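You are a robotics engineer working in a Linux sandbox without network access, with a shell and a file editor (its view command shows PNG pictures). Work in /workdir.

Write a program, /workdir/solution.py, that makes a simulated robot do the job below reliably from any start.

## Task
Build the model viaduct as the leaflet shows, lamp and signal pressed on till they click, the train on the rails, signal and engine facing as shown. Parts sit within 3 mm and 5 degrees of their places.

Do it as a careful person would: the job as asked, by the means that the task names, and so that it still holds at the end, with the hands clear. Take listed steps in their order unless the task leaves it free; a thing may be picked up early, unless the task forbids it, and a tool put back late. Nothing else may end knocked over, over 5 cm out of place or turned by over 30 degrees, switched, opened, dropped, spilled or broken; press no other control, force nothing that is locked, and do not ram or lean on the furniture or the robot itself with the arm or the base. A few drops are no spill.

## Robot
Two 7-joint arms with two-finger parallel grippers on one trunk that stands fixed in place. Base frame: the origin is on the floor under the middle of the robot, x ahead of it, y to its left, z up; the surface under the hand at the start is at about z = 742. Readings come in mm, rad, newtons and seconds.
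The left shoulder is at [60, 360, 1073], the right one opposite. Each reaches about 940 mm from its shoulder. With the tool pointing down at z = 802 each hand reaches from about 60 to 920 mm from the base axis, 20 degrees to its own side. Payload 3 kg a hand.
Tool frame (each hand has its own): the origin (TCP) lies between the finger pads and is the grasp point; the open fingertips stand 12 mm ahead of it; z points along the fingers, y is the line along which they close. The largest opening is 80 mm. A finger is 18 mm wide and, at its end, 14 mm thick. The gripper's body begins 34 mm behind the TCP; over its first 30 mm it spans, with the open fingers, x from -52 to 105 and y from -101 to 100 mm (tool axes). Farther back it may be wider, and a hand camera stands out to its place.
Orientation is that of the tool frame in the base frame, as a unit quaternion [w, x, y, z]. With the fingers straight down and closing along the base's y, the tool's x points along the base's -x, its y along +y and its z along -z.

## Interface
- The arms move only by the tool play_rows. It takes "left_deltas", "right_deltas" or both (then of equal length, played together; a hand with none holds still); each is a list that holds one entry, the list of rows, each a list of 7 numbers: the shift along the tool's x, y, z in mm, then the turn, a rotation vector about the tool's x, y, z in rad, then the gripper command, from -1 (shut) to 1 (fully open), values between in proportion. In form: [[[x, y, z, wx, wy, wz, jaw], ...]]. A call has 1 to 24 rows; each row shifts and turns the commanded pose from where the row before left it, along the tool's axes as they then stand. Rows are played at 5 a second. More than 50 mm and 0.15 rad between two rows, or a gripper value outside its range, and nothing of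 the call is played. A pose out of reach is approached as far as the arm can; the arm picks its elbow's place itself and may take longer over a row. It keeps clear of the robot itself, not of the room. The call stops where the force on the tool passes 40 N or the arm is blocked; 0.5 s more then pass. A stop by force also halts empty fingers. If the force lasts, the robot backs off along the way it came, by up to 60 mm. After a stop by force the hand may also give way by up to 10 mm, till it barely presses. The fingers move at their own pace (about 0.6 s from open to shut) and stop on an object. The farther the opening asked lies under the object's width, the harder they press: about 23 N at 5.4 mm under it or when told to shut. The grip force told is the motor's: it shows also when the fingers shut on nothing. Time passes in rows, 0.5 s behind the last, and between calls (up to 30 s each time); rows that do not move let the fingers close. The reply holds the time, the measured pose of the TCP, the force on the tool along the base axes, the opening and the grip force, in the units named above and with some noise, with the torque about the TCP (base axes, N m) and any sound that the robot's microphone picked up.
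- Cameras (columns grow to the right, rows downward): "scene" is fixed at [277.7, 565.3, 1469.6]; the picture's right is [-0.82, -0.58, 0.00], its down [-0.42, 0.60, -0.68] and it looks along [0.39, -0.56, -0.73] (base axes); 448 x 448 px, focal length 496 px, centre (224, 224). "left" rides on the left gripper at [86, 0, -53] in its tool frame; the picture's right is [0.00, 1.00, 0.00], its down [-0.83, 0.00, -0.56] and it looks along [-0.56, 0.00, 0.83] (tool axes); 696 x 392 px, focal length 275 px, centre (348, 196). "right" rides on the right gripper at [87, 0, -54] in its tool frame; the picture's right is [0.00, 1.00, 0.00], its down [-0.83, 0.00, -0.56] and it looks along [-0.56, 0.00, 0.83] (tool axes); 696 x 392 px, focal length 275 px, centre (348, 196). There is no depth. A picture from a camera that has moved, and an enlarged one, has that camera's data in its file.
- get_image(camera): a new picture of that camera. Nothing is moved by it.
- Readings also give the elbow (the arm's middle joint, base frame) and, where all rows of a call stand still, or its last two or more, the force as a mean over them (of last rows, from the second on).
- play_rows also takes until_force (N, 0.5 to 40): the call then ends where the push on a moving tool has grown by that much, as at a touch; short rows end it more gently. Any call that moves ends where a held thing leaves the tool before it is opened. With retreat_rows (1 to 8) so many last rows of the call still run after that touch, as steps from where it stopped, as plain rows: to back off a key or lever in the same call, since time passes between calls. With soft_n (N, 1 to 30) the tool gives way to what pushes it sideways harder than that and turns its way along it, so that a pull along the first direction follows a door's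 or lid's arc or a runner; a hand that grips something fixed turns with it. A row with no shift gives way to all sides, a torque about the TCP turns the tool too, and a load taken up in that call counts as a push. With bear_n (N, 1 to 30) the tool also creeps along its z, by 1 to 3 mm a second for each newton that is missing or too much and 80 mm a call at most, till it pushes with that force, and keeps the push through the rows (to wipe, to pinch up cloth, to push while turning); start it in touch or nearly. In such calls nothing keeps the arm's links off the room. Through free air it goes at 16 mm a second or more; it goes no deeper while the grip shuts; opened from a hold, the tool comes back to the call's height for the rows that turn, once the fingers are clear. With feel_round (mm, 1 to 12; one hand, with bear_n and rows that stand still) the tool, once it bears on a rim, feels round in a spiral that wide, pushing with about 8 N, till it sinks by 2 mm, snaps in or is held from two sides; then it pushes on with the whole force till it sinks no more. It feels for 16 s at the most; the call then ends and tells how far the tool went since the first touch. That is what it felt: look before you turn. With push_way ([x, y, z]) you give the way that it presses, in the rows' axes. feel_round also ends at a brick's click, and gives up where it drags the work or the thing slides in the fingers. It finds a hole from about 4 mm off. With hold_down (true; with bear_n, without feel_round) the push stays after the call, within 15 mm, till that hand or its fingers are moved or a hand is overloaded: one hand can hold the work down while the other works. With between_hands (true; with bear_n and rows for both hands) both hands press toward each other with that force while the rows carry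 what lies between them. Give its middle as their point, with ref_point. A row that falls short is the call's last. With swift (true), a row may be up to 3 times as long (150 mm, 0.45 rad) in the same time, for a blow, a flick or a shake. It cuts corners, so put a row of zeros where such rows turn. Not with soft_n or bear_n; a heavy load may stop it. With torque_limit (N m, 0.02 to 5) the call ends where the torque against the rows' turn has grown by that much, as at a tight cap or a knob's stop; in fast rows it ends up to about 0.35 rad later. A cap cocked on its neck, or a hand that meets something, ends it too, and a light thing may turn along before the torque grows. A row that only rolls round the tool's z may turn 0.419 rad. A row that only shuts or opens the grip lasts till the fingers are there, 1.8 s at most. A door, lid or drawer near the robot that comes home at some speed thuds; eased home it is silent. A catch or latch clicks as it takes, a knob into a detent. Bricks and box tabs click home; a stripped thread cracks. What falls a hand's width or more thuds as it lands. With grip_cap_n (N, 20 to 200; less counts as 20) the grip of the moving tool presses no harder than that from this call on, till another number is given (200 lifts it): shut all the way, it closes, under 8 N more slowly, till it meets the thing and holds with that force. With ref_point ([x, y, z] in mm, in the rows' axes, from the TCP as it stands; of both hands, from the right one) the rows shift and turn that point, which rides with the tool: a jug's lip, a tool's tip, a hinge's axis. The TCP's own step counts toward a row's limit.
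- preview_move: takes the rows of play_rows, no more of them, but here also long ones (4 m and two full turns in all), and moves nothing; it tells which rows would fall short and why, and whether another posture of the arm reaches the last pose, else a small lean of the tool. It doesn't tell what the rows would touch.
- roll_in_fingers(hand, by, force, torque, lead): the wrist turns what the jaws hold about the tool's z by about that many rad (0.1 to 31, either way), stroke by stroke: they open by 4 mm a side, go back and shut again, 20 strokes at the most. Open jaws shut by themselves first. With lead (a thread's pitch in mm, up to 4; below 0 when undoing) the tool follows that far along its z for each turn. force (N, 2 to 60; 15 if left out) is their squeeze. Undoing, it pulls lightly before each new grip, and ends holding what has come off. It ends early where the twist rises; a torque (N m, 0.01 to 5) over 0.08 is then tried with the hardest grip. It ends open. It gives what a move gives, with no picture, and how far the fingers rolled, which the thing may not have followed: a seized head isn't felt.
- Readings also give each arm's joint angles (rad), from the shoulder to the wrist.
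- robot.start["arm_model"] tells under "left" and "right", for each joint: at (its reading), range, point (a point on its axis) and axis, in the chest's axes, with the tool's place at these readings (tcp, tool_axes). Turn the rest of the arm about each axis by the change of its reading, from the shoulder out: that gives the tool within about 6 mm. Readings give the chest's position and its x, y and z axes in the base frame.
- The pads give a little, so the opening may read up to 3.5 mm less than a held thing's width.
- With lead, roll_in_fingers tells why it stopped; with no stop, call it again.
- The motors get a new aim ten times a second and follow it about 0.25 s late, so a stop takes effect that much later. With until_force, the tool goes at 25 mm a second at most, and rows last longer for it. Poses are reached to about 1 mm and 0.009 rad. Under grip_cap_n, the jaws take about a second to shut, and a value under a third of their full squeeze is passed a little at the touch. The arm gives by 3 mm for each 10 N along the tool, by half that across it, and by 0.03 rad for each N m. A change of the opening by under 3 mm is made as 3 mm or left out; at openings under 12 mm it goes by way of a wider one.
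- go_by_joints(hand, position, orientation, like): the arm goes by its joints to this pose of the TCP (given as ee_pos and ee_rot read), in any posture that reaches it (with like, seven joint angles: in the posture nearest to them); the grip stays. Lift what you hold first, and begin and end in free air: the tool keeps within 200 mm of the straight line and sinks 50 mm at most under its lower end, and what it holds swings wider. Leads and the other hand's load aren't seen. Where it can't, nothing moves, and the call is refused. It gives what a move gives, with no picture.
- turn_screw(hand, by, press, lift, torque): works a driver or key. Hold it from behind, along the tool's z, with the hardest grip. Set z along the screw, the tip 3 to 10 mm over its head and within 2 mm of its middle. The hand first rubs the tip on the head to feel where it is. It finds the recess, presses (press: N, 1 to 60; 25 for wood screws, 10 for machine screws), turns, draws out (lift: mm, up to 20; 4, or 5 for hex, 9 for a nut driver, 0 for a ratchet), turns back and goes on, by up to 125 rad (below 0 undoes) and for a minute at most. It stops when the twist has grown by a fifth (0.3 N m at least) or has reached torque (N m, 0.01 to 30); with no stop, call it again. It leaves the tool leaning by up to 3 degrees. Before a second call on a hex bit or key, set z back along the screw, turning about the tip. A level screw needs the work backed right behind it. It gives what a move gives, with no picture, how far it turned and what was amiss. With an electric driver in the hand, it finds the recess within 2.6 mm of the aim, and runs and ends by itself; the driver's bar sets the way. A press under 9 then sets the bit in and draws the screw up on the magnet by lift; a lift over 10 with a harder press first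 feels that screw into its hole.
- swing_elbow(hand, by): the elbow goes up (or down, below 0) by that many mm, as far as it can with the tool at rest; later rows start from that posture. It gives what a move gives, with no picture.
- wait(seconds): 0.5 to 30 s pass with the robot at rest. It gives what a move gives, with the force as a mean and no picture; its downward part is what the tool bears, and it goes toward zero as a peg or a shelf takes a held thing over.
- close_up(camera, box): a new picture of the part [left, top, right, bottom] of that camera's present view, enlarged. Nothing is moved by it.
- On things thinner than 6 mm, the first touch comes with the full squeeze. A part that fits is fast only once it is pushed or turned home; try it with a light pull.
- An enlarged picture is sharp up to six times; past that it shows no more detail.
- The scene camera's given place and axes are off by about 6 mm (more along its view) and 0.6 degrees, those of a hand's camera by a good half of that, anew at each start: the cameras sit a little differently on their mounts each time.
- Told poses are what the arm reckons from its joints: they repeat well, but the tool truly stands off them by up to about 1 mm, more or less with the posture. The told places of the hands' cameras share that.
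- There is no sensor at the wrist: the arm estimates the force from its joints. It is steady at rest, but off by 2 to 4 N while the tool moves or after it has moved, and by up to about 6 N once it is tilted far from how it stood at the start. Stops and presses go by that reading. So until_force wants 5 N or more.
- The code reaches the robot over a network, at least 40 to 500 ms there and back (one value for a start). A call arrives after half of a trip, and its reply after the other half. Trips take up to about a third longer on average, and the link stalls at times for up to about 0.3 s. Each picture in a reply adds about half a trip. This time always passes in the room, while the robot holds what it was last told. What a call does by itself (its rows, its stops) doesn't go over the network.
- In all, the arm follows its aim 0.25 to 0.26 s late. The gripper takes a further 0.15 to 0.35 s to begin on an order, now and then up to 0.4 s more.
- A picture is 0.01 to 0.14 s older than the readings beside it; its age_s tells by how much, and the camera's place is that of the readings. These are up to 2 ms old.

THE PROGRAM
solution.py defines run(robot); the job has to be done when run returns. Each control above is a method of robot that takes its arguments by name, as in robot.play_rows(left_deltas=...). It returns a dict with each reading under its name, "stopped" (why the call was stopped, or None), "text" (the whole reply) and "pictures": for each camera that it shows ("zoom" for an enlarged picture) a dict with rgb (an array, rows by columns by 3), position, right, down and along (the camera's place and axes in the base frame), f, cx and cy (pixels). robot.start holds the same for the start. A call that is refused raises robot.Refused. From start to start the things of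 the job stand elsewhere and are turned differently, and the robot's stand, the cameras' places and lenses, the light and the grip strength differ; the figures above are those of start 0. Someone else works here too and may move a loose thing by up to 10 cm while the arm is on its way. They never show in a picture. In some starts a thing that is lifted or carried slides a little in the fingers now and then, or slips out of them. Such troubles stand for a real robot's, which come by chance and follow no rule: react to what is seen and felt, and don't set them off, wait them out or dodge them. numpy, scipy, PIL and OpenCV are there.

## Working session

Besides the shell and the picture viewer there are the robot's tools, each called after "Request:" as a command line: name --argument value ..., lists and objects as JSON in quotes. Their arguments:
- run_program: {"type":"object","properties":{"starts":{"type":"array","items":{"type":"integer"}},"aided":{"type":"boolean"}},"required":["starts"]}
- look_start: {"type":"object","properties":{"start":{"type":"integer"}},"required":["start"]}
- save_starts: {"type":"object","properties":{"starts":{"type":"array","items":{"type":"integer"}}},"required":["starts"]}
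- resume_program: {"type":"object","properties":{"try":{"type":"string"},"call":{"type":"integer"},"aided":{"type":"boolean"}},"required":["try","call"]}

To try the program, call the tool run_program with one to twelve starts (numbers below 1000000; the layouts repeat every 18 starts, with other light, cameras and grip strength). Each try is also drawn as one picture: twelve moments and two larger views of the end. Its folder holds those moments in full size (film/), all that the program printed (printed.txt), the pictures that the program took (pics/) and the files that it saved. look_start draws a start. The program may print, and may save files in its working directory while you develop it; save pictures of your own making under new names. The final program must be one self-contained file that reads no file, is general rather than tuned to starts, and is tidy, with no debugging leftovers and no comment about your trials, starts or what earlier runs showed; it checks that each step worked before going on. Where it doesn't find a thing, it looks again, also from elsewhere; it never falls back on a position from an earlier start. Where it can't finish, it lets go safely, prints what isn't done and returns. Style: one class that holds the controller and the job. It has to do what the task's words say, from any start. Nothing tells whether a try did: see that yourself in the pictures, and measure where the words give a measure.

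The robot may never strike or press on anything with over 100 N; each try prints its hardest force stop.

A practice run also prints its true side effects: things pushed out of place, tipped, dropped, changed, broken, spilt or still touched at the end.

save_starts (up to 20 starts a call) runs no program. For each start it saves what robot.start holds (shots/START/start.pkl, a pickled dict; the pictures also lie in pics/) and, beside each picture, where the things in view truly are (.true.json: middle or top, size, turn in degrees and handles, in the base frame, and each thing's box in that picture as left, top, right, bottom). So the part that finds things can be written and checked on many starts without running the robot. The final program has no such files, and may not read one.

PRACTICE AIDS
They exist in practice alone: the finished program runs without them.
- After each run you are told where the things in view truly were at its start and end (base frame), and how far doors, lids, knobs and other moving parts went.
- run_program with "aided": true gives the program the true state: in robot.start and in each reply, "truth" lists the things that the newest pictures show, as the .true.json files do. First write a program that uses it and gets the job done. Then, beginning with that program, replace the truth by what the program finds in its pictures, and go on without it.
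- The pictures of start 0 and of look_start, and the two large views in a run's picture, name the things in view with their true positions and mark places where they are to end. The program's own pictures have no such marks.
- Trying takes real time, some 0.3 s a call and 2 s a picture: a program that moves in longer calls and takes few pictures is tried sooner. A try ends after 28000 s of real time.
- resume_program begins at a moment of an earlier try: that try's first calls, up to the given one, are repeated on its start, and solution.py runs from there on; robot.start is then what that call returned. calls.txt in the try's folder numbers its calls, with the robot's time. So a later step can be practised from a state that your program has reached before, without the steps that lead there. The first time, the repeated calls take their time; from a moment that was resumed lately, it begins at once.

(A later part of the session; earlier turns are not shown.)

```bash
cd /workdir && sed -n 1,440p src/60_job.py
```

```text
# ---------------------------------------------------------------- the controller and the job

HANDS = ('left', 'right')
SIDE = {'left': 1, 'right': -1}
BENCH = (300, -620, 1040, 620)
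SURE = 0.4
REGRASP_COST = 9.0
PLAY = np.repeat([1.5, 0.01], 3)
FELL_SHORT = 'the arm fell short'


def other_hand(hand):
    return HANDS[1 - HANDS.index(hand)]


class ViaductBuilder:
    """Finds the kit's parts and builds them in. A step that goes amiss raises RuntimeError and is tried anew."""

    def __init__(self, robot):
        self.robot = robot
        self.reading = start = robot.start
        self.kit = make_kit()
        chest = pose(start['chest position'], np.array(start['chest axes']).T)
        self.arms = {hand: make_arm(start['arm_model'][hand], chest) for hand in HANDS}
        self.aim = {hand: self.tool(hand) for hand in HANDS}
        self.opening = dict.fromkeys(HANDS, 80.0)
        self.mount = {hand: inverse(self.tool(hand)) @ told_camera(start['pictures'][hand]) for hand in HANDS}
        self.mount_error = {hand: pose() for hand in HANDS}
        self.parked = dict.fromkeys(HANDS, False)
        self.load = {}
        self.phantoms = []
        self.vain_searches = 0
        self.mishaps = Counter()
        self.random = np.random.default_rng(0)
        self.clicked = False
        self.mat = None
        self.fixtures = np.zeros((0, 3))
        self.base = SimpleNamespace(kind=self.kit['base'], frame=None, slot=None)
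        self.parts = [SimpleNamespace(kind=self.kit[name], frame=None, slot=None, last_seen=None, early_moves=0, pressed=False) for name, _, _ in STEPS]
        self.slots = [SimpleNamespace(number=number, kind=self.kit[name], place=pose(at, turn(Z, heading)), part=None)
                      for number, (name, at, heading) in enumerate(STEPS)]

    # ------------------------------------------------------------ what stands where

    def things(self, but=()):
        """The base and the parts that stand somewhere known, as (shape, pose) pairs."""
        return [(thing.kind, thing.frame) for thing in (self.base, *self.parts)
                if thing.frame is not None and not any(thing is other for other in but)]

    def cloud(self, but=()):
        return np.vstack([self.fixtures, *(apply(frame, kind.skin) for kind, frame in self.things(but))])

    def built(self):
        return [slot for slot in self.slots if slot.part]

    def loose(self, kind=None):
        return [part for part in self.parts if not part.slot and part.frame is not None and (kind is None or part.kind is kind)]

    def lost(self):
        return [part for part in self.parts if part.frame is None and all(part is not load.part for load in self.load.values())]

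    def lose(self, part):
        """Notes that a part is not where it was thought to be."""
        self.unseat(part)
        part.last_seen, part.frame = apply(part.frame, part.kind.centre), None

    def enter(self, part, slot):
        slot.part, part.slot, part.frame = part, slot, self.base.frame @ slot.place

    def unseat(self, part):
        if part.slot:
            part.slot.part = part.slot = None

    def move_model(self, frame):
        self.base.frame = frame
        for slot in self.built():
            slot.part.frame = frame @ slot.place

    # ------------------------------------------------------------ moving

    def tool(self, hand):
        w, x, y, z = self.reading[hand + '_ee_rot']
        return pose(self.reading[hand + '_ee_pos'], Rotation.from_quat([x, y, z, w]).as_matrix())

    def gap(self, hand):
        return self.reading[hand + '_finger_gap']

    def deltas(self, hand, way):
        """The robot's argument for the rows that lead from each pose of a way to the next."""
        jaw = self.opening[hand] / 40 - 1
        return {hand + '_deltas': [[[*twist_between(pose(), inverse(a) @ b).tolist(), jaw] for a, b in zip(way, way[1:])]]}

    def gets_through(self, hand, poses):
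        """Whether the arm, from the posture that it has, can follow the poses."""
        way = [self.aim[hand], *poses[::-1 - len(poses) // 24][::-1]]
        with suppress(self.robot.Refused):
            return 'every row is in reach' in self.robot.preview_move(**self.deltas(hand, way))['text']
        return False

    def play(self, hand, poses, **options):
        """Moves the tool through the poses, a row each; gives the reason if it was stopped on the way."""
        self.parked[hand] = False
        for first in range(0, len(poses), 24):
            way = [self.aim[hand], *poses[first:first + 24]]
            self.reading = self.robot.play_rows(**self.deltas(hand, way), **options)
            stopped, tool = self.reading['stopped'], self.tool(hand)
            self.clicked |= 'snap' in self.reading['text']
            self.aim[hand] = aim = nearest_on_way(way, tool) if stopped else way[-1]
            note_play(self, hand, way[1:], options) #D
            miss = twist_between(aim, tool)
            if not options and np.linalg.norm(self.reading[hand + '_force']) < 6:
                self.aim[hand] = twisted(aim, miss - miss.clip(-PLAY, PLAY) * np.repeat([0.6, 1], 3), aim[:3, 3])
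            if not stopped and (np.abs(miss) > 5 * PLAY).any():
                stopped = FELL_SHORT
            self.check_load(hand)
            if stopped:
                return stopped
        return None

    def check_load(self, hand):
        load = self.load.get(hand)
        if load and (self.gap(hand) < max(1.0, load.width - 12) or 'left the tool' in (self.reading['stopped'] or '')):
            del self.load[hand]
            load.part.frame = self.tool(hand) @ load.offset
            self.lose(load.part)
            raise RuntimeError(f'the {load.part.kind.name} slipped out of the fingers')

    def move(self, hand, *targets):
        """Goes slowly and straight through a few poses near to things; any touch is a mishap."""
        stops = [self.aim[hand], *targets]
        stopped = self.play(hand, [tool for a, b in zip(stops, stops[1:]) for tool in line(a, b, 8)], until_force=10)
        if stopped:
            raise RuntimeError('the hand met something')

    def rise(self, hand, height):
        self.play(hand, line(self.aim[hand], shifted(self.aim[hand], height * Z), 10))

    def back_off(self, hand):
        """Slides the open fingers off whatever is between them."""
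        self.play(hand, line(self.aim[hand], shifted(self.aim[hand], 45 * way_off(self.aim[hand])), 10))

    def feel_toward(self, hand, target, force, step):
        """Goes straight toward a pose till the push grows by the force; tells how many mm it ended above it."""
        self.play(hand, line(self.aim[hand], target, step), until_force=force)
        return self.tool(hand)[2, 3] - target[2, 3]

    def set_jaws(self, hand, opening):
        """Opens or shuts the fingers; an order that they don't follow is given again with another width."""
        before = self.gap(hand)
        for change in (0, 4, 0, 8, 0):
            self.opening[hand] = opening + (change if opening < 70 else -change)
            self.play(hand, [self.aim[hand]])
            if abs(self.gap(hand) - opening) < max(3.2, abs(before - opening) - 2):
                self.opening[hand] *= opening > 0
                return
        raise RuntimeError('the fingers do not follow')

    def way_to(self, hand, target, room=0.3):
        """Poses that lead to a target from above it, where the hand and its load have to keep 'room' mm from all else."""
        arm, start, load, other = self.arms[hand], self.aim[hand], self.load.get(hand), other_hand(hand)
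        opening = round(max(self.gap(hand), self.opening[hand]))
        carried = [(HAND_BODY, pose()), (fingers(opening), pose())] + ([(load.part.kind, load.offset)] if load else [])
        cloud = np.vstack([self.cloud(), apply(self.aim[other], self.laden_skin(other))]) if other in self.load else self.cloud()
        if not keeps_clear(carried, [shifted(target, rise * Z) for rise in range(0, 100, 12)], cloud, room):
            return None
        far = np.linalg.norm(target[:2, 3] - start[:2, 3]) > 80
        if load and far:
            way = low_way(arm, start, target, self.laden_skin(hand), cloud, self.mat, 12 + 0.12 * load.part.kind.radius)
            if followable(arm, [start, *way]):
                return way
        over = partial(way_over, arm, carried=carried, cloud=cloud, floor=110 * (far and not load), step=25 if load else 45)
        way = over(start, target)
        if way is None and solve_arm(arm, [target])[1][0] > 0:
            midway = pose((520, 200 * SIDE[hand], 960), turn(Y, 180))
            legs = [over(start, midway), over(midway, target)]
            way = None if None in legs else legs[0] + legs[1]
        return way

    def laden_skin(self, hand):
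        load = self.load[hand]
        return np.vstack([hand_skin(load.opening), apply(load.offset, load.part.kind.skin)])

    def go(self, hand, target):
        """Goes to a pose over whatever is in the way, with the other hand out of the way."""
        self.park(other_hand(hand))
        self.travel(hand, target)

    def travel(self, hand, target):
        """Goes to a pose; where the arm's posture won't allow that, it is straightened first."""
        stopped, way = FELL_SHORT, self.way_to(hand, target)
        if way and (self.wound_up(hand) < 0.9 or hand in self.load and self.gets_through(hand, way)):
            stopped = self.play(hand, way)
        if stopped == FELL_SHORT:
            self.straighten(hand)
            way = self.way_to(hand, target)
            stopped = self.play(hand, way) if way else 'there is no clear way for the hand'
        if stopped:
            raise RuntimeError(stopped)

    def wound_up(self, hand):
        """How far (rad) the shoulder is turned from the elbow-up posture that all planning reckons with."""
        angles, room, _ = solve_arm(self.arms[hand], [self.aim[hand]])
        return abs(angles[0, 0] - self.reading[hand + '_joint angles'][0]) if room[0] > 0.02 else np.pi

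    def straighten(self, hand, target=None):
        """Takes the arm, high over the bench, by its joints into the elbow-up posture."""
        goals = [pose((x, y * SIDE[hand], 1040), turn(Y, 180)) for x, y in ((540, 250), (480, 80), (600, 380), (440, 300))]
        self.rise(hand, max(0, 1030 - self.aim[hand][2, 3]))
        for _ in range(3):
            for goal in goals if target is None else [target, *goals]:
                x, y, z, w = Rotation.from_matrix(goal[:3, :3]).as_quat().tolist()
                like = solve_arm(self.arms[hand], [goal])[0][0].tolist()
                with suppress(self.robot.Refused):
                    self.reading = self.robot.go_by_joints(hand=hand, position=goal[:3, 3].tolist(), orientation=[w, x, y, z], like=like)
                    note('straighten', hand, self.reading['stopped']) #D
                    self.aim[hand] = self.tool(hand)
                    return self.check_load(hand)
            self.play(hand, line(self.aim[hand], part_way(self.aim[hand], goals[0], 0.5), 25))
        raise RuntimeError('the arm cannot be straightened')

    def park(self, hand):
        if not self.parked[hand]:
            target = pose((380, 480 * SIDE[hand], 1060), turn(Y, 180))
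            self.travel(hand, target)
            if self.wound_up(hand) > 0.45:
                self.straighten(hand, target)
            self.parked[hand] = True

    # ------------------------------------------------------------ looking

    def look(self, hand, points=None, zoom=1.0):
        """A picture from a hand's camera: its middle enlarged by the zoom, or enlarged to just show the points."""
        full = self.robot.start['pictures'][hand]
        size = np.array(full['rgb'].shape[1::-1], float)
        middle = size / 2
        if points is not None:
            camera = self.tool(hand) @ self.mount[hand] @ self.mount_error[hand]
            pixels = project(SimpleNamespace(camera=camera, f=full['f'], centre=middle), points)[0].clip(0, size)
            zoom = np.clip(min(size / (np.ptp(pixels, axis=0) + 50)), 1, 3.5)
            middle = ((pixels.min(0) + pixels.max(0)) / 2).clip(size / 2 / zoom, size - size / 2 / zoom)
        if zoom > 1.1:
            frame = np.r_[middle - size / 2 / zoom, middle + size / 2 / zoom].clip(0, np.r_[size, size])
            picture = self.robot.close_up(camera=hand, box=frame.tolist())['pictures']['zoom']
        else:
            picture = self.robot.get_image(camera=hand)['pictures'][hand]
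        camera = told_camera(picture)
        held = self.load.get(hand)
        gap = held.width if held else self.gap(hand)
        view = make_view(picture, camera @ self.mount_error[hand], camera @ inverse(self.mount[hand]), gap)
        note_view(self, hand, view, picture, gap) #D
        return view

    def views_from(self, hand, spots, zoom):
        """Pictures from those of the spots (point, heading, slant, distance) that the hand can get to, or nearly."""
        self.park(other_hand(hand))
        views = []
        for point, heading, slant, distance in spots:
            targets = (looking_at(point, heading + swing, slant, distance, self.mount[hand]) for swing in (0, 30, -30, 60, -60))
            target = next((target for target in targets if self.way_to(hand, target, 15)), None)
            if target is not None:
                self.travel(hand, target)
                views.append(self.look(hand, zoom=zoom))
        return views

    def find_bench(self):
        """Finds the mat and, roughly, the base."""
        for hand, x, y in (('left', 680, 0), ('right', 720, 0), ('left', 620, 120), ('right', 620, -120)):
            views = self.views_from(hand, [((x, y, TABLE_Z), 0, 18, 440)], 1)
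            layer = cache(partial(plan_layer, views, BENCH))
            found = search(views, layer, BENCH, self.base.kind, self.base.kind.rests[:1], [], count=2)
            sureness, _, frame = max(found, key=lambda item: item[0], default=(0, None, None))
            note('bench', sureness, frame) #D
            if sureness > 0.2:
                self.base.frame = frame
                self.mat = find_mat(layer, BENCH)
                self.fixtures = find_leaflets(layer, BENCH, self.mat)
                return
        raise RuntimeError('the base is nowhere to be seen')

    def sweep(self, hand, swing=0):
        """Pictures from above of the hand's half of the mat, in a near and a far row."""
        near, right, far, left = self.mat
        ys = (right + left) / 2 + SIDE[hand] * np.array([0.04, 0.25, 0.46]) * (left - right)
        spots = [((near + 55, y, TABLE_Z), swing, 14, 400) for y in ys]
        spots += [((far - 70, y, TABLE_Z), swing + 180, 5, 420) for y in ys[::-1]]
        return self.views_from(hand, spots, 1.7)

    def calibrate_camera(self, hand):
        """Learns from looks at the base how the hand's camera sits on its mount; gives the slanted and the upright ones."""
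        for swing in (0, 20, -20):
            spots = [(self.base.frame[:3, 3], SIDE[hand] * heading + swing, slant, distance)
                     for heading, slant, distance in ((0, 34, 330), (-70, 34, 300), (-20, 15, 280), (50, 45, 290))]
            slanted, above = self.views_from(hand, spots, 1.6), self.sweep(hand, swing)
            error, frame, misfit = calibrate(slanted + above, self.base.kind, self.base.frame, (14, 7, 3))
            note('calibrate', hand, len(slanted), len(above), error[:3, 3], misfit, frame) #D
            if misfit < 1.6:
                self.mount_error[hand] = error
                for view in slanted + above:
                    view.camera = view.camera @ error
                self.base.frame = right_way_round(slanted, self.base.kind, frame)
                return slanted, above
            self.find_bench()
        raise RuntimeError('the base cannot be measured')

    def survey(self):
        self.find_bench()
        slanted, above = (left + right for left, right in zip(*map(self.calibrate_camera, HANDS)))
        self.find_all(above, above + slanted)
        if self.lost():
            self.search_in(self.sweep('left', 25) + self.sweep('right', 25), BENCH)
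        note_world(self) #D

    def find_all(self, above, views):
        layer = cache(partial(plan_layer, above, BENCH))
        self.mat = find_mat(layer, BENCH)
        leaflets = find_leaflets(layer, BENCH, self.mat)
        area = self.mat + (-110, -50, 50, 50)
        layer = cache(partial(plan_layer, above, area))
        self.find_lost(views, layer, area, usual=True)
        self.find_lost(views, layer, area)
        self.fixtures = np.vstack([leaflets, find_strangers(above, self.things(), self.mat)])

    def find_lost(self, views, layer, area, usual=False, level=TABLE_Z):
        """Searches the pictures for the parts whose place is unknown, lying in their usual way or in any."""
        for large in (True, False):
            lost = [part for part in self.lost() if (part.kind.name in ('deck', 'arch', 'track')) == large]
            found = []
            for name in {part.kind.name for part in lost}:
                kind = self.kit[name]
                rests = [rest for rest in kind.rests if not usual or (rest[2, 2] > 0.9) != (name in POSTS)]
                found += search(views, layer, area, kind, rests, self.things(), level, 2 + sum(part.kind is kind for part in lost))
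            found = [(sureness - 0.07 * self.times_fooled(kind, frame), kind, frame) for sureness, kind, frame in found]
            for sureness, kind, frame in sorted(found, key=lambda item: -item[0]):
                part = next((part for part in lost if part.kind is kind and part.frame is None), None)
                if part and sureness > SURE - 0.02 + 0.12 * (kind.radius > 70) - 0.04 * self.vain_searches and not overlaps(kind, frame, self.things()):
                    part.frame = settle_lengthwise(best_views(views, frame[:3, 3], 4), kind, frame, self.things())[0]
                    note('found', kind.name, sureness, part.frame) #D

    def times_fooled(self, kind, frame):
        """How often a part of this kind was expected at this place and wasn't there."""
        return sum(other is kind and np.linalg.norm(apply(frame, kind.centre) - spot) < 12 for other, spot in self.phantoms)

    def review(self, views):
        """Checks the model and all parts against the pictures, as far as they show them."""
        near = best_views(views, self.base.frame[:3, 3], 4)
        if colour_match(near, self.base.kind, self.base.frame, self.things([self.base]))[1] > 0.25:
            self.measure_model(near, self.slots[0])
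        for part in self.parts:
            if part.frame is None or part.slot and self.bears_others(part.slot):
                continue
            near, others = best_views(views, apply(part.frame, part.kind.centre)), self.things([part])
            if colour_match(near, part.kind, part.frame, others)[1] > 0.55:
                frame, sureness = settle(near, part.kind, part.frame, others)
                if part.slot:
                    frame = not_sunk(part.kind, frame, part.frame, np.mean([view.camera[:3, 3] for view in near], axis=0))
                note('review', part.kind.name, bool(part.slot), sureness, frame, farthest_apart(part.kind, frame, part.frame)) #D
                if sureness < SURE - 0.08:
                    self.lose(part)
                elif not part.slot or not sits_at(part.kind, frame, part.frame):
                    self.unseat(part)
                    part.frame = frame

    def bears_others(self, slot):
        """Whether other built parts keep the slot's part from being lifted out."""
        above = [apply(other.place, other.kind.skin) for other in self.built() if other.place[2, 3] > slot.place[2, 3]]
        return any(gap_between(slot.kind, shifted(slot.place, 3 * Z), cloud, 0) < -1 for cloud in above)

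    def look_around(self, spot, swing):
        """Reviews the surroundings of a spot and searches them for lost parts."""
        point = np.r_[spot[:2], TABLE_Z]
        spots = [(point, heading + swing, slant, 360) for heading, slant in ((0, 22), (90, 12), (180, 10))]
        views = self.views_from('left' if point[1] > 0 else 'right', spots, 1.5)
        area = (*(point[:2] - 190), *(point[:2] + 190))
        self.search_in(views, area)

    def search_in(self, views, area):
        self.review(views)
        layer = cache(partial(plan_layer, views, area))
        self.find_lost(views, layer, area, usual=True)
        self.find_lost(views, layer, area)
        for height in [self.base.kind.high[2]] + [slot.place[2, 3] + slot.kind.high[2] for slot in self.built() if slot.number in (5, 9)]:
            self.find_lost(views, layer, area, level=TABLE_Z + height)

    def look_for_lost(self, swing):
        """Looks for each lost part where it was last seen, and if need be all over the bench, less fussy each time."""
        for part in self.lost():
            if part.frame is None and part.last_seen is not None:
                self.look_around(part.last_seen, swing)
        if self.lost():
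            self.search_in(self.sweep('left', swing) + self.sweep('right', swing), BENCH)
        self.vain_searches = self.vain_searches + 1 if self.lost() else 0
        if self.lost():
            raise RuntimeError(f'the {self.lost()[0].kind.name} is nowhere to be seen')

    def measure_loose(self, hand, part):
        """Takes a close look at a part that lies about; tells by how many mm it was elsewhere than thought."""
        kind, others = part.kind, self.things([part])
        view = self.look(hand, apply(part.frame, kind.corners))
        frame, sureness = settle_lengthwise([view], kind, part.frame, others, loose=3)
        note_fit('loose', view, kind, frame, sureness, part.frame) #D
        if sureness < SURE:
            self.lose(part)
            self.phantoms.append((kind, part.last_seen))
            raise RuntimeError(f'the {kind.name} is not where it was')
        moved = farthest_apart(kind, frame, part.frame)
        part.frame = frame
        return moved

    def measure_load(self, hand, view):
        """Updates how the held part sits in the fingers, unless the picture hardly shows it."""
        load = self.load[hand]
        kind, thought = load.part.kind, view.tool @ load.offset
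        if colour_match([view], kind, thought, self.things())[1] < 0.1:
            return

        def worth(fit):
            frame, sureness = fit
            climb = (frame @ inverse(load.offset))[2, 3] - view.tool[2, 3]
            return sureness - min(0.28, 0.03 * farthest_apart(kind, frame, thought)) - 0.12 * max(0, climb - 1)

        fits = [fit_in_hand(view, kind, view.tool @ pose(side * Y) @ load.offset, self.things(), reach)
                for side in (0, -1, 1) for reach in (0, 2.5, 7)]
        if max(map(worth, fits)) < SURE - 0.05:
            guesses = (view.tool @ pose(slide * Z, turn(Y, swing)) @ load.offset for slide in (0, 9) for swing in range(-75, 76, 15))
            fits += [fit_in_hand(view, kind, guess, self.things(), 7) for guess in guesses]
        frame, sureness = max(fits, key=worth)
        note_fit('load', view, kind, frame, sureness, thought) #D
        if sureness < 0.4 * SURE:
            raise RuntimeError(f'the {kind.name} has shifted in the fingers')
        load.offset = inverse(view.tool) @ frame

    def measure_model(self, views, slot):
        """Updates the model's pose; gives the slot's pose as told by the parts next to it."""
        members = [(self.base.kind, pose())] + [(other.kind, other.place) for other in self.built() if other is not slot]
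        others = self.things([self.base, *(other.part for other in self.built())])
        whole = assembly(members)
        for reaches in ((4,), (12, 4), (30, 10, 4)):
            frame = self.base.frame
            for reach in reaches:
                frame = slide_to_edges(views, whole, frame, others, level_moves(whole, reach), reach)
```

```bash
cd /workdir && sed -n 440,860p src/60_job.py
```

```text
                frame = slide_to_edges(views, whole, frame, others, level_moves(whole, reach), reach)
            frame, support, _ = snap_to_edges(views, whole, frame, others, stiffness_of((3, 3, 1.5), (0.3, 0.3, 2)), spreads=(1.2, 0.6))
            if support > 0.45 + 0.05 * (len(reaches) - 1):
                break
        else:
            note_fit('model', views[-1], whole, frame, support, self.base.frame) #D
            raise RuntimeError('the model is not where it was')
        self.move_model(frame)
        near = [place[2, 3] + form.high[2] > slot.place[2, 3] - 25 for form, place in members]
        others += [(form, frame @ place) for (form, place), close in zip(members, near) if not close]
        supports = assembly([member for member, close in zip(members, near) if close])
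        site, support, _ = snap_to_edges(views, supports, frame, others, stiffness_of((0.7, 0.7, 0.5), (0.3, 0.3, 0.5)), spreads=(0.6, 0.3, 0.2))
        note_fit('site', views[-1], supports, site, support, frame) #D
        return site @ slot.place

    # ------------------------------------------------------------ planning

    def cloud_at_turn(self, slot, part):
        """What will stand about the part when the slot's turn has come."""
        earlier = [other for other in self.slots[:slot.number] if not other.part]
        used = [other for other in self.parts if not other.slot and other.kind is not slot.kind
                and any(other.kind is step.kind for step in earlier)]
        return np.vstack([self.cloud([part, *used]), *(apply(self.base.frame @ step.place, step.kind.skin) for step in earlier)])

    def free_spots(self, kind, cloud, aside=False):
        """Level spots, on the mat or before it, with much room about them, the best first: in the middle, or aside."""
        near, right, far, left = self.mat
        spots = [np.array([x, y, TABLE_Z - 2 * (x < near)]) for x in np.arange(near - 115, far - 40, 25) for y in range(-330, 331, 30)
                 if (abs(x - near) > kind.radius or kind.radius > 70) and right + 40 < y < left - 70 - kind.radius and 375 < x < 720]
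        cloud = cloud[::5]

        def worth(spot):
            room = (np.linalg.norm(cloud[:, :2] - spot[:2], axis=1) - 0.9 * (cloud[:, 2] - TABLE_Z).clip(0, 80)).min()
            return min(room, 50 + kind.radius) - (0.3 if aside else 0.12) * np.hypot(spot[0] - 500, abs(spot[1]) - 250 * aside)

        chosen = []
        for spot in sorted(spots, key=worth, reverse=True):
            if all(np.linalg.norm(spot - other) > (50 if kind.name in POSTS else 90) for other in chosen):
                chosen.append(spot)
        return chosen[:14 if kind.name in POSTS else 6]

    def costs_at(self, kind, frame, grasps, cloud, seating=False):
        return grasp_costs(list(self.arms.values()), kind, frame, grasps, cloud, seating)

    def take_costs(self, part, grasps, cloud):
        return self.costs_at(part.kind, part.frame, [SimpleNamespace(frame=grasp.taking, opening=grasp.opening) for grasp in grasps], cloud)

    def options(self, part, slot, grasps):
        """What each hand and grasp costs for taking the part, and for seating it either way round in the slot."""
        kind, later = part.kind, self.cloud_at_turn(slot, part)
        twins = kind.symmetry if kind.name != 'lamp' else [pose()]
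        unfit = [0 if grasp.from_top or kind.name not in POSTS else np.inf for grasp in grasps]
        seat = [1.5 * self.costs_at(kind, self.base.frame @ slot.place @ twin, grasps, later, True) + unfit for twin in twins]
        return SimpleNamespace(part=part, slot=slot, grasps=grasps, twins=twins, seat=np.array(seat), later=later,
                               take=self.take_costs(part, grasps, self.cloud([part])))

    def makeshift_grasps(self, part, slot):
        options = self.options(part, slot, part.kind.pinches())
        return best_for_each_move(part.kind, options.grasps, np.vstack([options.take, *options.seat]))

    def plan(self, options, spot=None, early=False):
        """The best next move of a part toward its slot, by way of the spot if need be; an early move ends at the spot."""
        part, twins, leave = options.part, options.twins, options.seat.copy()
        unrest = 2 * max(0, self.mishaps[options.slot.number] - 1)
        own = [grasp.cost for grasp in options.grasps] + unrest * self.random.random(len(options.grasps))
        ends = [self.base.frame @ options.slot.place @ twin for twin in twins]
        if spot is not None:
            cloud = np.vstack([self.cloud([part]), options.later]) if early else self.cloud([part])
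            stages = stages_at(spot, part.kind, part.frame, cloud)
            between = np.reshape([self.costs_at(part.kind, stage, options.grasps, cloud) for stage in stages], (-1, *options.take.shape))
            for _ in range(4):
                onward = (between + own + leave.min(0)).min((1, 2), keepdims=True)
                leave = np.concatenate([options.seat, between + REGRASP_COST + (onward.clip(0, 99) if early else onward)])
            ends += stages
        leave[:early * len(twins)] = np.inf
        total = leave + options.take + own
        end, hand, grasp = np.unravel_index(total.argmin(), total.shape)
        return SimpleNamespace(cost=total.min(), part=part, slot=options.slot, early=early, hand=HANDS[hand], meeting=None,
                               grasp=options.grasps[grasp], end=ends[end], twin=twins[end] if end < len(twins) else None)

    def best_plan(self, parts, slot, early=False):
        """The cheapest next move of any of the parts toward the slot, with usual grasps if they will do; or None."""
        cheapest = partial(min, key=lambda plan: plan.cost)
        post = slot.kind.name in POSTS
        best, enough = SimpleNamespace(cost=np.inf), REGRASP_COST * (3.5 if post else 2.2)
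        for makeshift in (False, True)[:1 if post else 2]:
            choices = [self.options(part, slot, grasps_of(part.kind, part.frame) + (self.makeshift_grasps(part, slot) if makeshift else []))
                       for part in parts]
            choices = [options for options in choices if np.isfinite(options.take.min())]
            best = cheapest([best, *(self.plan(options, early=early) for options in choices)])
            for options in choices if best.cost > REGRASP_COST + 5 else ():
                for spot in self.free_spots(slot.kind, np.vstack([self.cloud([options.part]), options.later]), early and not post):
                    best = cheapest(best, self.plan(options, spot, early))
                    if best.cost < enough:
                        return best
            if best.cost < enough:
                break
        return best if np.isfinite(best.cost) else cheapest(filter(None, map(self.plan_hand_over, parts, repeat(slot))), default=None)

    def plan_hand_over(self, part, slot):
        """A move in which a part that can't be turned upright on the table is passed from one hand to the other."""
        kind, cloud = part.kind, self.cloud([part])
        if part.frame[2, 2] > 0.8 or kind.radius < 70:
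            return None
        grasps = kind.pinches()
        own = np.array([grasp.cost for grasp in grasps])
        take = self.costs_at(kind, part.frame, grasps, cloud) + own
        takers = varied(grasps, posture_costs(kind, pose(TABLE_Z * Z), grasps) + own)
        pairs = [(cost + more - 4 * first.frame[:3, 2] @ second.frame[:3, 2], giver, first, second)
                 for giver in (0, 1) for cost, first in varied(grasps, take[giver]) for more, second in takers
                 if np.linalg.norm(first.frame[:3, 3] - second.frame[:3, 3]) > 60]
        pairs = (pair for pair in sorted(pairs, key=lambda pair: pair[0]) if hands_apart(*pair[2:], 20))
        stages = [stage for spot in self.free_spots(kind, cloud) for stage in stages_at(spot, kind, part.frame, cloud) if stage[2, 2] > 0.9]
        for cost, giver, first, second in islice(pairs, 40):
            meeting = meeting_pose(self.arms.values(), kind, (first, second)[::1 - 2 * giver], cloud)
            leave = [self.costs_at(kind, stage, [second], cloud)[1 - giver, 0] for stage in stages] if meeting is not None else []
            if np.isfinite(min(leave, default=np.inf)):
                return SimpleNamespace(cost=cost, part=part, slot=slot, early=False, hand=HANDS[giver], grasp=first,
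                                       meeting=meeting, second=second, end=stages[np.argmin(leave)], twin=None)
        return None

    def cheapest_take(self, part, cloud):
        grasps = grasps_of(part.kind, part.frame)
        return (self.take_costs(part, grasps, cloud) + [grasp.cost for grasp in grasps]).min()

    def last_slot_for(self, part):
        return [slot for slot in self.slots if slot.kind is part.kind and not slot.part][-1]

    def next_move(self, slot):
        """First any part that the growing model would shut in, else the slot's own part, else one that lies in its way."""
        for part in self.loose():
            own = self.last_slot_for(part)
            if own.kind is not slot.kind and part.early_moves < 3 and np.linalg.norm(part.frame[:2, 3] - self.base.frame[:2, 3]) < 330:
                later = self.cheapest_take(part, self.cloud_at_turn(own, part))
                if later > 6 and self.cheapest_take(part, self.cloud([part])) < later - 2:
                    plan = self.best_plan([part], own, early=True)
                    if plan:
                        return plan
        parts, goal = self.loose(slot.kind), self.base.frame @ slot.place
        for part in self.loose():
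            if gap_between(slot.kind, goal, apply(part.frame, part.kind.skin), 3) < 3:
                plan = self.best_plan([part], slot if part.kind is slot.kind else self.last_slot_for(part), part.kind is not slot.kind)
                if plan:
                    return plan
                raise RuntimeError(f'the {part.kind.name} is in the way')
        plan = self.best_plan(parts, slot)
        neighbours = sorted((np.linalg.norm(other.frame[:2, 3] - spot) - other.kind.radius, i) for part in parts
                            for spot in (part.frame[:2, 3], (480, 0)) for i, other in enumerate(self.loose()) if other is not part)
        for distance, i in neighbours:
            if plan is None and distance < 130 and self.loose()[i].early_moves < 3:
                plan = self.best_plan([self.loose()[i]], self.last_slot_for(self.loose()[i]), early=True)
        if plan is None:
            raise RuntimeError(f'there is no way to take the {slot.kind.name} to its place')
        return plan

    # ------------------------------------------------------------ handling

    def take(self, plan):
        """Goes over the part, looks again, and grips it; gives the plan as it then stands."""
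        part = plan.part
        for _ in range(4):
            note_plan(plan) #D
            hand, grasp = plan.hand, plan.grasp
            if abs(self.opening[hand] - grasp.opening) > 1:
                self.set_jaws(hand, grasp.opening)
            self.go(hand, shifted(part.frame @ grasp.taking, 50 * way_off(part.frame @ grasp.taking)))
            if self.measure_loose(hand, part) < 5:
                break
            plan = self.best_plan([part], plan.slot, plan.early)
            if plan is None:
                raise RuntimeError(f'the {part.kind.name} cannot be taken where it now lies')
        else:
            raise RuntimeError(f'the {part.kind.name} does not keep still')
        target = part.frame @ grasp.taking
        self.move(hand, shifted(target, 35 * way_off(target)))
        if self.feel_toward(hand, target, 7, 5) > 2:
            raise RuntimeError(f'the fingers met something on their way to the {part.kind.name}')
        self.load[hand] = self.grip(hand, part, grasp, target)
        part.frame = None
        return plan

    def grip(self, hand, part, grasp, target):
        """Shuts the fingers at a grasp's pose; gives the load that they then hold."""
        self.set_jaws(hand, 0)
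        if abs(self.gap(hand) + 1 - grasp.width) > 3.5:
            self.phantoms.append((part.kind, apply(target @ inverse(grasp.taking), part.kind.centre)))
            raise RuntimeError(f'the fingers missed the {part.kind.name}')
        off_centre = twist_between(pose(), inverse(self.tool(hand)) @ target) * (1, 0, 1, 0, 1, 0)
        return SimpleNamespace(part=part, width=grasp.width, opening=grasp.opening,
                               offset=twisted(inverse(grasp.frame), off_centre, np.zeros(3)))

    def look_at_load(self, hand, around=()):
        """Measures the held part; gives the picture, in which that part now counts as blocking the view."""
        load = self.load[hand]
        view = self.look(hand, np.vstack([apply(self.tool(hand) @ load.offset, load.part.kind.corners), *around]))
        self.measure_load(hand, view)
        view.blockers.append((load.part.kind, view.tool @ load.offset))
        return view

    def release(self, hand):
        self.set_jaws(hand, self.load[hand].opening)
        load = self.load.pop(hand)
        load.part.frame = self.tool(hand) @ load.offset
        self.back_off(hand)

    def set_down(self, hand, frame):
        """Leaves the held part on the table."""
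        load = self.load[hand]
        self.go(hand, shifted(frame @ inverse(load.offset), 25 * Z))
        self.look_at_load(hand)
        target = frame @ inverse(load.offset)
        if angle_between(target, self.aim[hand]) > 12:
            raise RuntimeError(f'the {load.part.kind.name} has swung round in the fingers')
        self.move(hand, shifted(target, 9 * Z))
        self.feel_toward(hand, shifted(target, -7 * Z), 5, 1.5)
        wide = min(80, load.opening + 24)
        if crowding(target, wide, self.cloud()) < 2 and height_over_table(fingers(wide), target) > 2:
            load.opening = wide
        self.release(hand)
        load.part.frame = shifted(load.part.frame, (frame[2, 3] - load.part.frame[2, 3]) * Z)

    def hand_over(self, plan):
        """Passes the held part to the other hand."""
        giver, taker = plan.hand, other_hand(plan.hand)
        load = self.load[giver]
        self.go(giver, plan.meeting @ inverse(load.offset))
        self.look_at_load(giver)
        target = self.tool(giver) @ load.offset @ plan.second.frame
        self.set_jaws(taker, plan.second.opening)
        self.travel(taker, target @ pose(-60 * Z))
        self.move(taker, target)
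        taken = self.grip(taker, load.part, plan.second, target)
        self.set_jaws(giver, load.opening)
        self.load = {taker: taken}
        self.play(giver, line(self.aim[giver], self.aim[giver] @ pose(-60 * Z), 10))

    def line_up(self, hand, slot, twin, views, height):
        """Brings the held part to a height just over its slot; gives the poses of the part and the tool that seat it."""
        load = self.load[hand]
        goal = self.base.frame @ slot.place @ twin
        for _ in range(4):
            target = shifted(goal @ inverse(load.offset), height * Z)
            if angle_between(target, self.aim[hand]) > 6:
                self.rise(hand, 20)
                self.go(hand, shifted(target, 12 * Z))
            self.move(hand, shifted(target, max(0, self.aim[hand][2, 3] - target[2, 3] - 8) * Z), target)
            view = self.look_at_load(hand, [apply(goal, slot.kind.corners) + spread for spread in 25 * np.r_[[X, Y, -X, -Y, -Z]]])
            held = view.tool @ load.offset
            goal = self.measure_model([*views, view], slot) @ twin
            if slot.kind.name == 'lamp':
                goal = upright_like(goal, held)
            miss = apply(shifted(goal, height * Z), slot.kind.corners) - apply(held, slot.kind.corners)
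            note('miss', np.abs(miss).max(0)) #D
            if np.linalg.norm(miss * (1, 1, 0.5), axis=1).max() < 2.5:
                return goal, goal @ inverse(held) @ self.aim[hand]
        raise RuntimeError(f'the {slot.kind.name} will not line up')

    def seat(self, hand, slot, target, height):
        """Lowers the held part into its slot from a height at which it is clear of the model; tells whether it went in."""
        self.move(hand, shifted(target, (height - 1.5) * Z))
        if slot.kind.name in POSTS:
            return self.press_on(hand, target)
        return self.feel_toward(hand, shifted(target, -2.5 * Z), 7, 1.5) < 2.5 + 2

    def build_in(self, hand, slot, twin):
        """Carries the held part to its slot, seats it and lets go."""
        load, cloud = self.load[hand], self.cloud()
        goal = self.base.frame @ slot.place @ twin
        height = next((rise for rise in range(11, 60, 2) if gap_between(slot.kind, shifted(goal, rise * Z), cloud, 4) >= 4), 60)
        over = shifted(goal @ inverse(load.offset), (height + 18) * Z)
        beside = [shifted(over, side * 55 * over[:3, 1]) for side in (1, -1)]
        beside.sort(key=lambda tool: np.linalg.norm(tool[:2, 3] - (60, 360 * SIDE[hand])))
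        self.go(hand, next((tool for tool in beside if self.way_to(hand, tool, 10)), over))
        views = [self.look_at_load(hand, [apply(goal, 1.5 * slot.kind.corners) - 40 * Z])]
        self.go(hand, shifted(self.measure_model(views, slot) @ twin @ inverse(load.offset), (height + 12) * Z))
        for _ in range(3):
            goal, target = self.line_up(hand, slot, twin, views, height)
            if self.seat(hand, slot, target, height):
                load.part.pressed = slot.kind.name in POSTS
                self.release(hand)
                return self.check_built_in(hand, slot, load.part, goal)
            self.rise(hand, height)
        raise RuntimeError(f'the {slot.kind.name} does not go in')

    def press_on(self, hand, target):
        """Presses a post that has found its stud harder and harder; tells whether it clicked home."""
        self.clicked = False
        if self.feel_toward(hand, shifted(target, -3 * Z), 6, 1.2) > 3 + 5.5:
            return False
        for depth in (7, 12, 16, 18):
            if not self.clicked and np.linalg.norm(self.reading[hand + '_force']) < 33:
                note('press', depth, self.tool(hand)[2, 3] - target[2, 3]) #D
                self.feel_toward(hand, shifted(target, -depth * Z), 25, 1.2)
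        self.play(hand, line(self.aim[hand], shifted(target, (self.tool(hand)[2, 3] - target[2, 3] - 0.5) * Z), 4))
        note('pressed', self.clicked, self.tool(hand)[2, 3] - target[2, 3]) #D
        return self.clicked

    def check_built_in(self, hand, slot, part, goal):
        kind = slot.kind
        view = self.look(hand, apply(part.frame, 1.6 * kind.corners - 0.6 * kind.centre))
        frame, sureness = settle([view], kind, part.frame, self.things([part]), 2.5, loose=3)
        part.frame = not_sunk(kind, frame, goal, view.camera[:3, 3])
        note_fit('built', view, kind, part.frame, sureness, min((goal @ twin for twin in kind.symmetry), key=partial(angle_between, frame))) #D
        if sureness < SURE - 0.08:
            self.lose(part)
        if part.frame is None or not sits_at(kind, part.frame, goal):
            raise RuntimeError(f'the {kind.name} does not sit right')
        self.enter(part, slot)

    # ------------------------------------------------------------ the job

    def advance(self, slot):
        """Moves a part into the slot, or a stage nearer to it."""
        goal = self.base.frame @ slot.place
        for part in self.loose(slot.kind):
            if sits_at(part.kind, part.frame, goal) and part.pressed == (part.kind.name in POSTS):
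                return self.enter(part, slot)
            if part.pressed and np.linalg.norm(part.frame[:3, 3] - goal[:3, 3]) < 6:
                raise RuntimeError(f'the {part.kind.name} has clicked on askew')
        plan = self.take(self.next_move(slot))
        plan.part.early_moves += plan.early
        self.rise(plan.hand, 25)
        if plan.meeting is not None:
            self.hand_over(plan)
            self.set_down(other_hand(plan.hand), plan.end)
        elif plan.twin is None:
            self.set_down(plan.hand, plan.end)
        else:
            self.build_in(plan.hand, slot, plan.twin)

    def inspect(self):
        """Looks the finished model over from both ends."""
        for end in (-70, 70):
            point = apply(self.base.frame, (end, 0, 100))
            hand = 'left' if point[1] > self.base.frame[1, 3] else 'right'
            self.review(self.views_from(hand, [(point, heading, 25, 230) for heading in (-35, 35)], 1.3))

    def put_away(self, hand):
        """Gets rid of the held part on a free spot: lying as it can rest if possible, else just as it hangs."""
        load = self.load[hand]
        kind, cloud, jaws = load.part.kind, self.cloud(), fingers(load.opening)
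        grasp, spots = SimpleNamespace(frame=inverse(load.offset), opening=load.opening), self.free_spots(kind, cloud)
        stages = [stage for spot in spots for stage in stages_at(spot, kind, self.tool(hand) @ load.offset, cloud)]
        costs = [grasp_costs([self.arms[hand]], kind, stage, [grasp], cloud)[0, 0] for stage in stages]
        targets = [stages[i] @ grasp.frame for i in np.argsort(costs)[:12] if np.isfinite(costs[i])]
        for spot, heading in product(spots, (0, 45, -45, 90, -90)):
            tool = pose(spot, turn(Z, heading) @ turn(Y, 180))
            targets.append(shifted(tool, -min(height_over_table(kind, tool @ load.offset), height_over_table(jaws, tool)) * Z))
        target = next((target for target in targets if self.way_to(hand, shifted(target, 12 * Z))), targets[0])
        self.go(hand, shifted(target, 45 * Z))
        spare = min(height_over_table(form, target) for form in (HAND_BODY, jaws))
        self.feel_toward(hand, shifted(target, -min(spare, 20) * Z), 6, 3)
        self.release(hand)
        self.lose(load.part)

    def withdraw(self):
        """Frees the hands from whatever they touch or hold."""
        for hand in HANDS:
            if hand not in self.load and self.opening[hand] == 0:
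                self.set_jaws(hand, min(80, self.gap(hand) + 9))
            if hand in self.load:
                self.rise(hand, 25)
                self.put_away(hand)
            elif self.aim[hand][2, 3] < TABLE_Z + 200:
                self.back_off(hand)

    def recover(self, spot, swing):
        """Clears up after a mishap at a spot, and looks how things stand now."""
        self.withdraw()
        if all(part.last_seen is None for part in self.lost()):
            self.look_around(spot, swing)

    def build(self):
        """Works on the first empty slot till there is none; after a mishap it clears up and looks again first."""
        spot = None
        for _ in range(90):
            number = next((slot.number for slot in self.slots if not slot.part), len(self.slots))
            swing = 25 * self.mishaps[number] - 25
            try:
                note_state(self) if spot is None else 0 #D
                if spot is not None:
                    self.recover(spot, swing)
                    spot = None
                elif number == len(self.slots):
                    self.inspect()
                    if len(self.built()) == len(self.slots):
                        return
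                elif any(part.kind is self.slots[number].kind or part.last_seen is not None for part in self.lost()):
                    self.look_for_lost(swing)
                else:
                    self.advance(self.slots[number])
            except (RuntimeError, self.robot.Refused) as mishap:
                note('MISHAP', mishap) #D
                self.mishaps[number] += 1
                spot = min((self.tool(hand)[:3, 3] for hand in HANDS), key=lambda position: position[2])
                if self.mishaps[number] > 7:
                    raise
        raise RuntimeError('the work gets no further')

    def run(self):
        try:
            self.survey()
            self.build()
        except (RuntimeError, self.robot.Refused) as mishap:
            missing = ', '.join(slot.kind.name for slot in self.slots if not slot.part)
            print(f'Gave up: {mishap}. Not built in: {missing or "nothing, but the last check is not done"}.')
        for step in (self.withdraw, self.withdraw, *(partial(self.park, hand) for hand in HANDS)):
            try:
                step()
            except (RuntimeError, self.robot.Refused) as mishap:
                print(f'Could not clear the hands away: {mishap}.')


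def run(robot):
    ViaductBuilder(robot).run()
```

```bash
cd /workdir && sed -n 96,106p runs/021_start37/calls.txt | cut -c1-260; ls runs | tail -30; cat lg.sh; cat sm.sh
```

```text
96 278.0 s play_rows
97 278.6 s close_up
98 287.0 s play_rows
99 287.6 s close_up
100 289.8 s play_rows
101 292.7 s play_rows
102 294.3 s play_rows
103 296.4 s play_rows
104 302.8 s play_rows
105 304.6 s play_rows
106 305.2 s close_up
018_start12
018_start14
018_start15
018_start16
018_start17
018_start6
018_start9
019_start23
019_start27
019_start28
019_start30
019_start33
019_start34
020_start0
021_start36
021_start37
021_start38
021_start39
021_start40
021_start42
021_start43
021_start44
021_start47
021_start49
021_start50
021_start53
022_start37
023_start37
024_start37
025_start37
#!/bin/bash
# lg.sh run [from-call] [to-call]
awk -v a=${2:-0} -v b=${3:-99999} '{ if (match($0,/ c[0-9]+\]/)) c=substr($0,RSTART+2,RLENGTH-3)+0; if (c>=a && c<=b) print }' /workdir/runs/$1/log.txt | grep -v '^    ' | sed -E "s/\{'until_force': ([0-9.]+)\}/UF\1/; s/stopped in row ([0-9]+) \((left|right) hand\)/STOP\1/; s/: the force on the tool changed.*as[a-z ]*//; s/^\[[0-9]+s /[/; s/ +/ /g" | cut -c1-${W:-200}
#!/bin/bash
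# summary of a run: plans, mishaps, finds after the survey
W=${W:-140} /workdir/lg.sh $1 ${2:-48} ${3:-99999} | grep -E 'PLAN|MISHAP|found|heard|Error' | sed -E 's/ err \[.*heard/ heard/; s/\.[0-9]+//g; s/ cost / /; s/ from / /'
```

```bash
cd /workdir && cat src/20_kit.py
```

```text
# ---------------------------------------------------------------- the kit
# Each part's origin is the middle of its underside; x runs along the viaduct and z up.

def base_solids():
    solids = [block(270, 120, (0, 7), 'black'), box((-18, 18), (-60, 60), (7, 8.2), 'water')]
    for side in (-1, 1):
        xs = sorted((18 * side, 135 * side))
        pockets = [(35 * side, 0, 24.8, 40.8), (107 * side, 0, 28.8, 40.8)] + [(-70, -44, 30.8, 20.8)] * (side < 0)
        solids.append(box(xs, (-60, 60), (7, 10), 'earth', 'cream'))
        solids += plate(xs, (-60, 60), (10, 16), pockets, 'earth', 'grass')
    return solids


def pier_solids():
    return [block(24, 40, (0, 4.8), 'stone', chamfer=(1.2, 0)), block(19.8, 35.8, (4.8, 50), 'brick'),
            block(28, 44, (50, 54), 'stone', 'cream'), *plate((-14, 14), (-22, 22), (54, 59), [(0, 0, 20.8, 36.8)], 'stone')]


def abutment_solids():
    return [block(28, 40, (0, 4.6), 'stone', chamfer=(1.2, 0)), block(23.8, 35.8, (4.6, 50), 'brick'),
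            box((-16, 14), (-22, 22), (50, 54), 'stone', 'cream'),
            *plate((-16, 14), (-22, 22), (54, 59), [(-6.9, 0, 11, 36.8)], 'stone'),
            block(13, 35.9, (59, 90), 'brick', at=(5.45, 0)), block(13, 35.9, (90, 94), 'stone', at=(5.45, 0), chamfer=(0, 1.2))]


def hut_solids():
    roof = [(x, y, z) for x in (-15.4, 15.4) for y, z in ((-10.8, 22.2), (10.8, 22.2), (0, 31.1))]
    return [block(30, 20, (0, 6), 'earth', chamfer=(1, 0)), block(29.6, 19.9, (6, 22.2), 'wall'),
            block(5.4, 20.1, (6, 19), 'door'), solid(roof, 'wall', 'slate')]


def arch_solids():
    solids = [*plate((-34.55, 34.55), (-18, 18), (34.1, 40), [(0, 0, 17.6, 17.6)], 'red')]
    vault = [(25 * np.cos(a), 5 + 25 * np.sin(a)) for a in np.radians(np.linspace(0, 180, 9))]
    for (x0, z0), (x1, z1) in zip(vault, vault[1:]):
        solids.append(solid([(x, y, z) for y in (-17.9, 17.9) for x, low in ((x0, z0), (x1, z1)) for z in (low, 34.1)], 'brick'))
    for side in (-1, 1):
        solids.append(block(9.5, 36, (0, 4.9), 'stone', at=(29.75 * side, 0), chamfer=(1.2, 0)))
        solids.append(block(9.5, 35.8, (4.9, 34.1), 'brick', at=(29.75 * side, 0)))
    return solids


def deck_solids():
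    pockets = [(0, 0, 200.8, 25), (0, 21.5, 170.8, 8.6), (0, -21.5, 170.8, 8.6)]
    return [*(block(16, 16, (0, 5), 'stone', at=(x, 0), chamfer=(1.2, 0)) for x in (-70, 0, 70)),
            block(242, 58.2, (5, 11), 'stone', 'cream'), *plate((-121, 121), (-29.1, 29.1), (11, 15), pockets, 'stone'),
            *(lathe([(2.5, 15), (2.5, 20.3), (1.4, 22)], 'brass', (x, 21.5), 12) for x in (-103, 103))]


def track_solids():
    return [block(200, 24.2, (0, 9), 'ballast', chamfer=(1.2, 0)),
            *(block(200, 2.1, (9, 11.5), 'black', 'steel', at=(0, y)) for y in (-8.1, 8.1))]


def parapet_solids():
    return [block(170, 7.9, (0, 16.4), 'brick', chamfer=(1, 0)), block(170, 8.2, (16.4, 18.4), 'stone')]


def post_foot(paint):
    return [solid(lathe([(7.5, 0), (7.5, 8)], paint).points @ turn(Z, 22.5), paint), lathe([(7.5, 8), (7.5, 13), (2.9, 16)], paint)]


def lamp_solids():
    return [*post_foot('dark green'), lathe([(2.45, 16), (2, 38)], 'dark green'),
            lathe([(2.6, 38), (4.7, 45)], 'glass'), lathe([(5.2, 45), (0.8, 49)], 'dark green')]


def signal_solids():
    return [*post_foot('white'), lathe([(2.45, 16), (2, 51.5)], 'white'), lathe([(2.6, 51.5), (0.3, 55.5)], 'black'),
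            *(box(xs, (-3.2, -2), (43.6, 48.2), paint) for xs, paint in (((-15, -12), 'scarlet'), ((-12, -9.6), 'white'), ((-9.6, 2.6), 'scarlet')))]


def wheels(xs):
    return [solid([(x + 6 * np.cos(a), y + side, 6 + 6 * np.sin(a)) for a in np.radians(range(0, 360, 30)) for side in (-1.2, 1.2)], 'black')
            for x in xs for y in (-7.5, 7.5)]


def wagon_solids():
    return [block(43.8, 23.9, (9.2, 12.6), 'black'), block(44.2, 23.9, (12.6, 26.4), 'yellow', 'load'), *wheels((-11, 11)),
            *(block(1, 22.2, (6.3, 12.5), 'scarlet', at=(x, 0)) for x in (-21.8, 21.8))]


def engine_solids():
    roof = [(x, side * y, z) for x in (-25.9, -8.9) for side in (-1, 1) for y, z in ((12.4, 36.3), (6.5, 38.7))]
    return [block(52.6, 24, (10.8, 13.6), 'black'), block(30, 12.6, (4, 10.8), 'black'), *wheels((-13, 13)),
            box((-24.7, -9.9), (-12.3, 12.3), (13.6, 36.3), 'green'), solid(roof, 'black'),
            box((-9.9, 14), (-12, 12), (13.6, 23.9), 'green'), lathe([(7.6, -9.9), (7.6, 18)], 'green', (0, 23.2), 12, True),
            lathe([(7.6, 18), (7.6, 24.7)], 'black', (0, 23.2), 12, True),
            lathe([(3.8, 29), (3.8, 33.2), (1.9, 35.2)], 'brass', (4, 0)), lathe([(2.2, 29), (2.9, 39)], 'black', (21.2, 0)),
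            *(block(0.7, 22.1, (7.8, 13.5), 'scarlet', at=(x, 0)) for x in (-26.65, 26.65))]


def resting_poses(form, symmetry):
    """The ways a shape can lie on a flat top, each as a pose with the shape's centre over the origin."""
    hulls = [ConvexHull(s.points) for s in form.solids]
    mass_centre = np.average([h.points.mean(0) for h in hulls], axis=0, weights=[h.volume for h in hulls])
    facets = ConvexHull(form.corners).equations
    heights = -(facets[:, :3] @ mass_centre + facets[:, 3])
    downs = []
    for down in (-Z, X, -X, Y, -Y, Z):
        for _ in range(20):
            down = facets[np.argmax(facets[:, :3] @ down / heights), :3]
        sole = form.corners[form.corners @ down > (form.corners @ down).max() - 0.3]
        steady = np.ptp(sole, axis=0).max() > 0.25 * np.ptp(form.corners @ down)
        if steady and all(down @ twin[:3, :3] @ other < 0.95 for other in downs for twin in symmetry):
            downs.append(down)
    poses = []
    for down in downs:
        rotation = Rotation.align_vectors([-Z], [down])[0].as_matrix()
        middle = rotation @ form.centre
        poses.append(pose((-middle[0], -middle[1], -(form.corners @ rotation[2]).min()), rotation))
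    return poses


def make_kind(name, solids, fold=1, spacing=4.0):
    """A kind of part: its shape, the turns about z that leave it looking the same, and its ways to lie."""
    kind = shape(solids, spacing)
    kind.name = name
    kind.symmetry = [pose(rotation=turn(Z, 360 * i / fold)) for i in range(fold)]
    kind.rests = resting_poses(kind, kind.symmetry)
    kind.pinches = cache(partial(pinches_of, kind))
    return kind


def make_kit():
    kinds = [make_kind('base', base_solids(), spacing=5),
             make_kind('abutment', abutment_solids()), make_kind('pier', pier_solids(), 2),
             make_kind('hut', hut_solids(), 2, 3), make_kind('arch', arch_solids(), 2),
             make_kind('deck', deck_solids()), make_kind('track', track_solids(), 2),
             make_kind('parapet', parapet_solids(), 2), make_kind('lamp', lamp_solids(), 8, 2.5),
             make_kind('signal', signal_solids(), spacing=2.5), make_kind('wagon', wagon_solids(), 2, 3),
             make_kind('engine', engine_solids(), spacing=3)]
    return {kind.name: kind for kind in kinds}


# The leaflet's steps in their order: the part, its place on the base, and its turn about z there.
STEPS = [('abutment', (-107, 0, 10), 180), ('abutment', (107, 0, 10), 0), ('pier', (-35, 0, 10), 0), ('pier', (35, 0, 10), 0),
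         ('hut', (-70, -44, 10), 0), ('arch', (-70, 0, 64), 0), ('arch', (70, 0, 64), 0), ('arch', (0, 0, 64), 0),
         ('deck', (0, 0, 99), 0), ('track', (0, 0, 110), 0), ('parapet', (0, 21.5, 109), 0), ('parapet', (0, -21.5, 109), 0),
         ('lamp', (-103, 21.5, 114), 0), ('signal', (103, 21.5, 114), 0), ('wagon', (-36, 0, 119.6), 0), ('engine', (36, 0, 119.6), 0)]
POSTS = ('lamp', 'signal')


# ---------------------------------------------------------------- the hand, in the tool frame

def finger_solids(gap, grown=0.0):
    """Pad, slanting shank and root of both fingers."""
    sections = [(9, [(12, 0, 14.5), (-8, 0, 15.5)]), (10, [(-6, 8, 14.5), (-23, 17, 26.5)]),
                (10.5, [(-23, 10.5, 26.5), (-36, 10.5, 26.5)])]
    return [solid([(a * (half + grown), side * (gap / 2 + y), z + grown * (z > 0)) for a in (-1, 1)
                   for z, inner, outer in levels for y in (inner - grown, outer + grown)], 'black')
            for side in (-1, 1) for half, levels in sections]


def hand_body_solids():
    """Palm, the box on its back, the camera on its stalk, and the wrist."""
    camera = [(75, -66), (92, -48), (113, -62), (97, -84), (30, -98), (30, -85)]
    return [solid([(a * x, b * y, z) for x, y, z in ((20, 101, -34), (32, 104, -102)) for a in (-1, 1) for b in (-1, 1)], 'white'),
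            box((-52, -20), (-17, 17), (-84, -44), 'black'),
            solid([(x, y, z) for x, z in camera for y in (-16, 16)], 'black'),
            lathe([(52, -270), (50, -100)], 'white'), box((0, 80), (-80, 80), (-160, -110), 'white')]


@cache
def fingers(gap, grown=0.0):
    return body(finger_solids(gap, grown))


@cache
def hand_skin(gap):
    return np.vstack([shape(hand_body_solids(), 12).skin, shape(finger_solids(gap), 6).skin])


HAND_BODY = body(hand_body_solids())
LENS = np.array([86.0, 0.0, -53.0])
```

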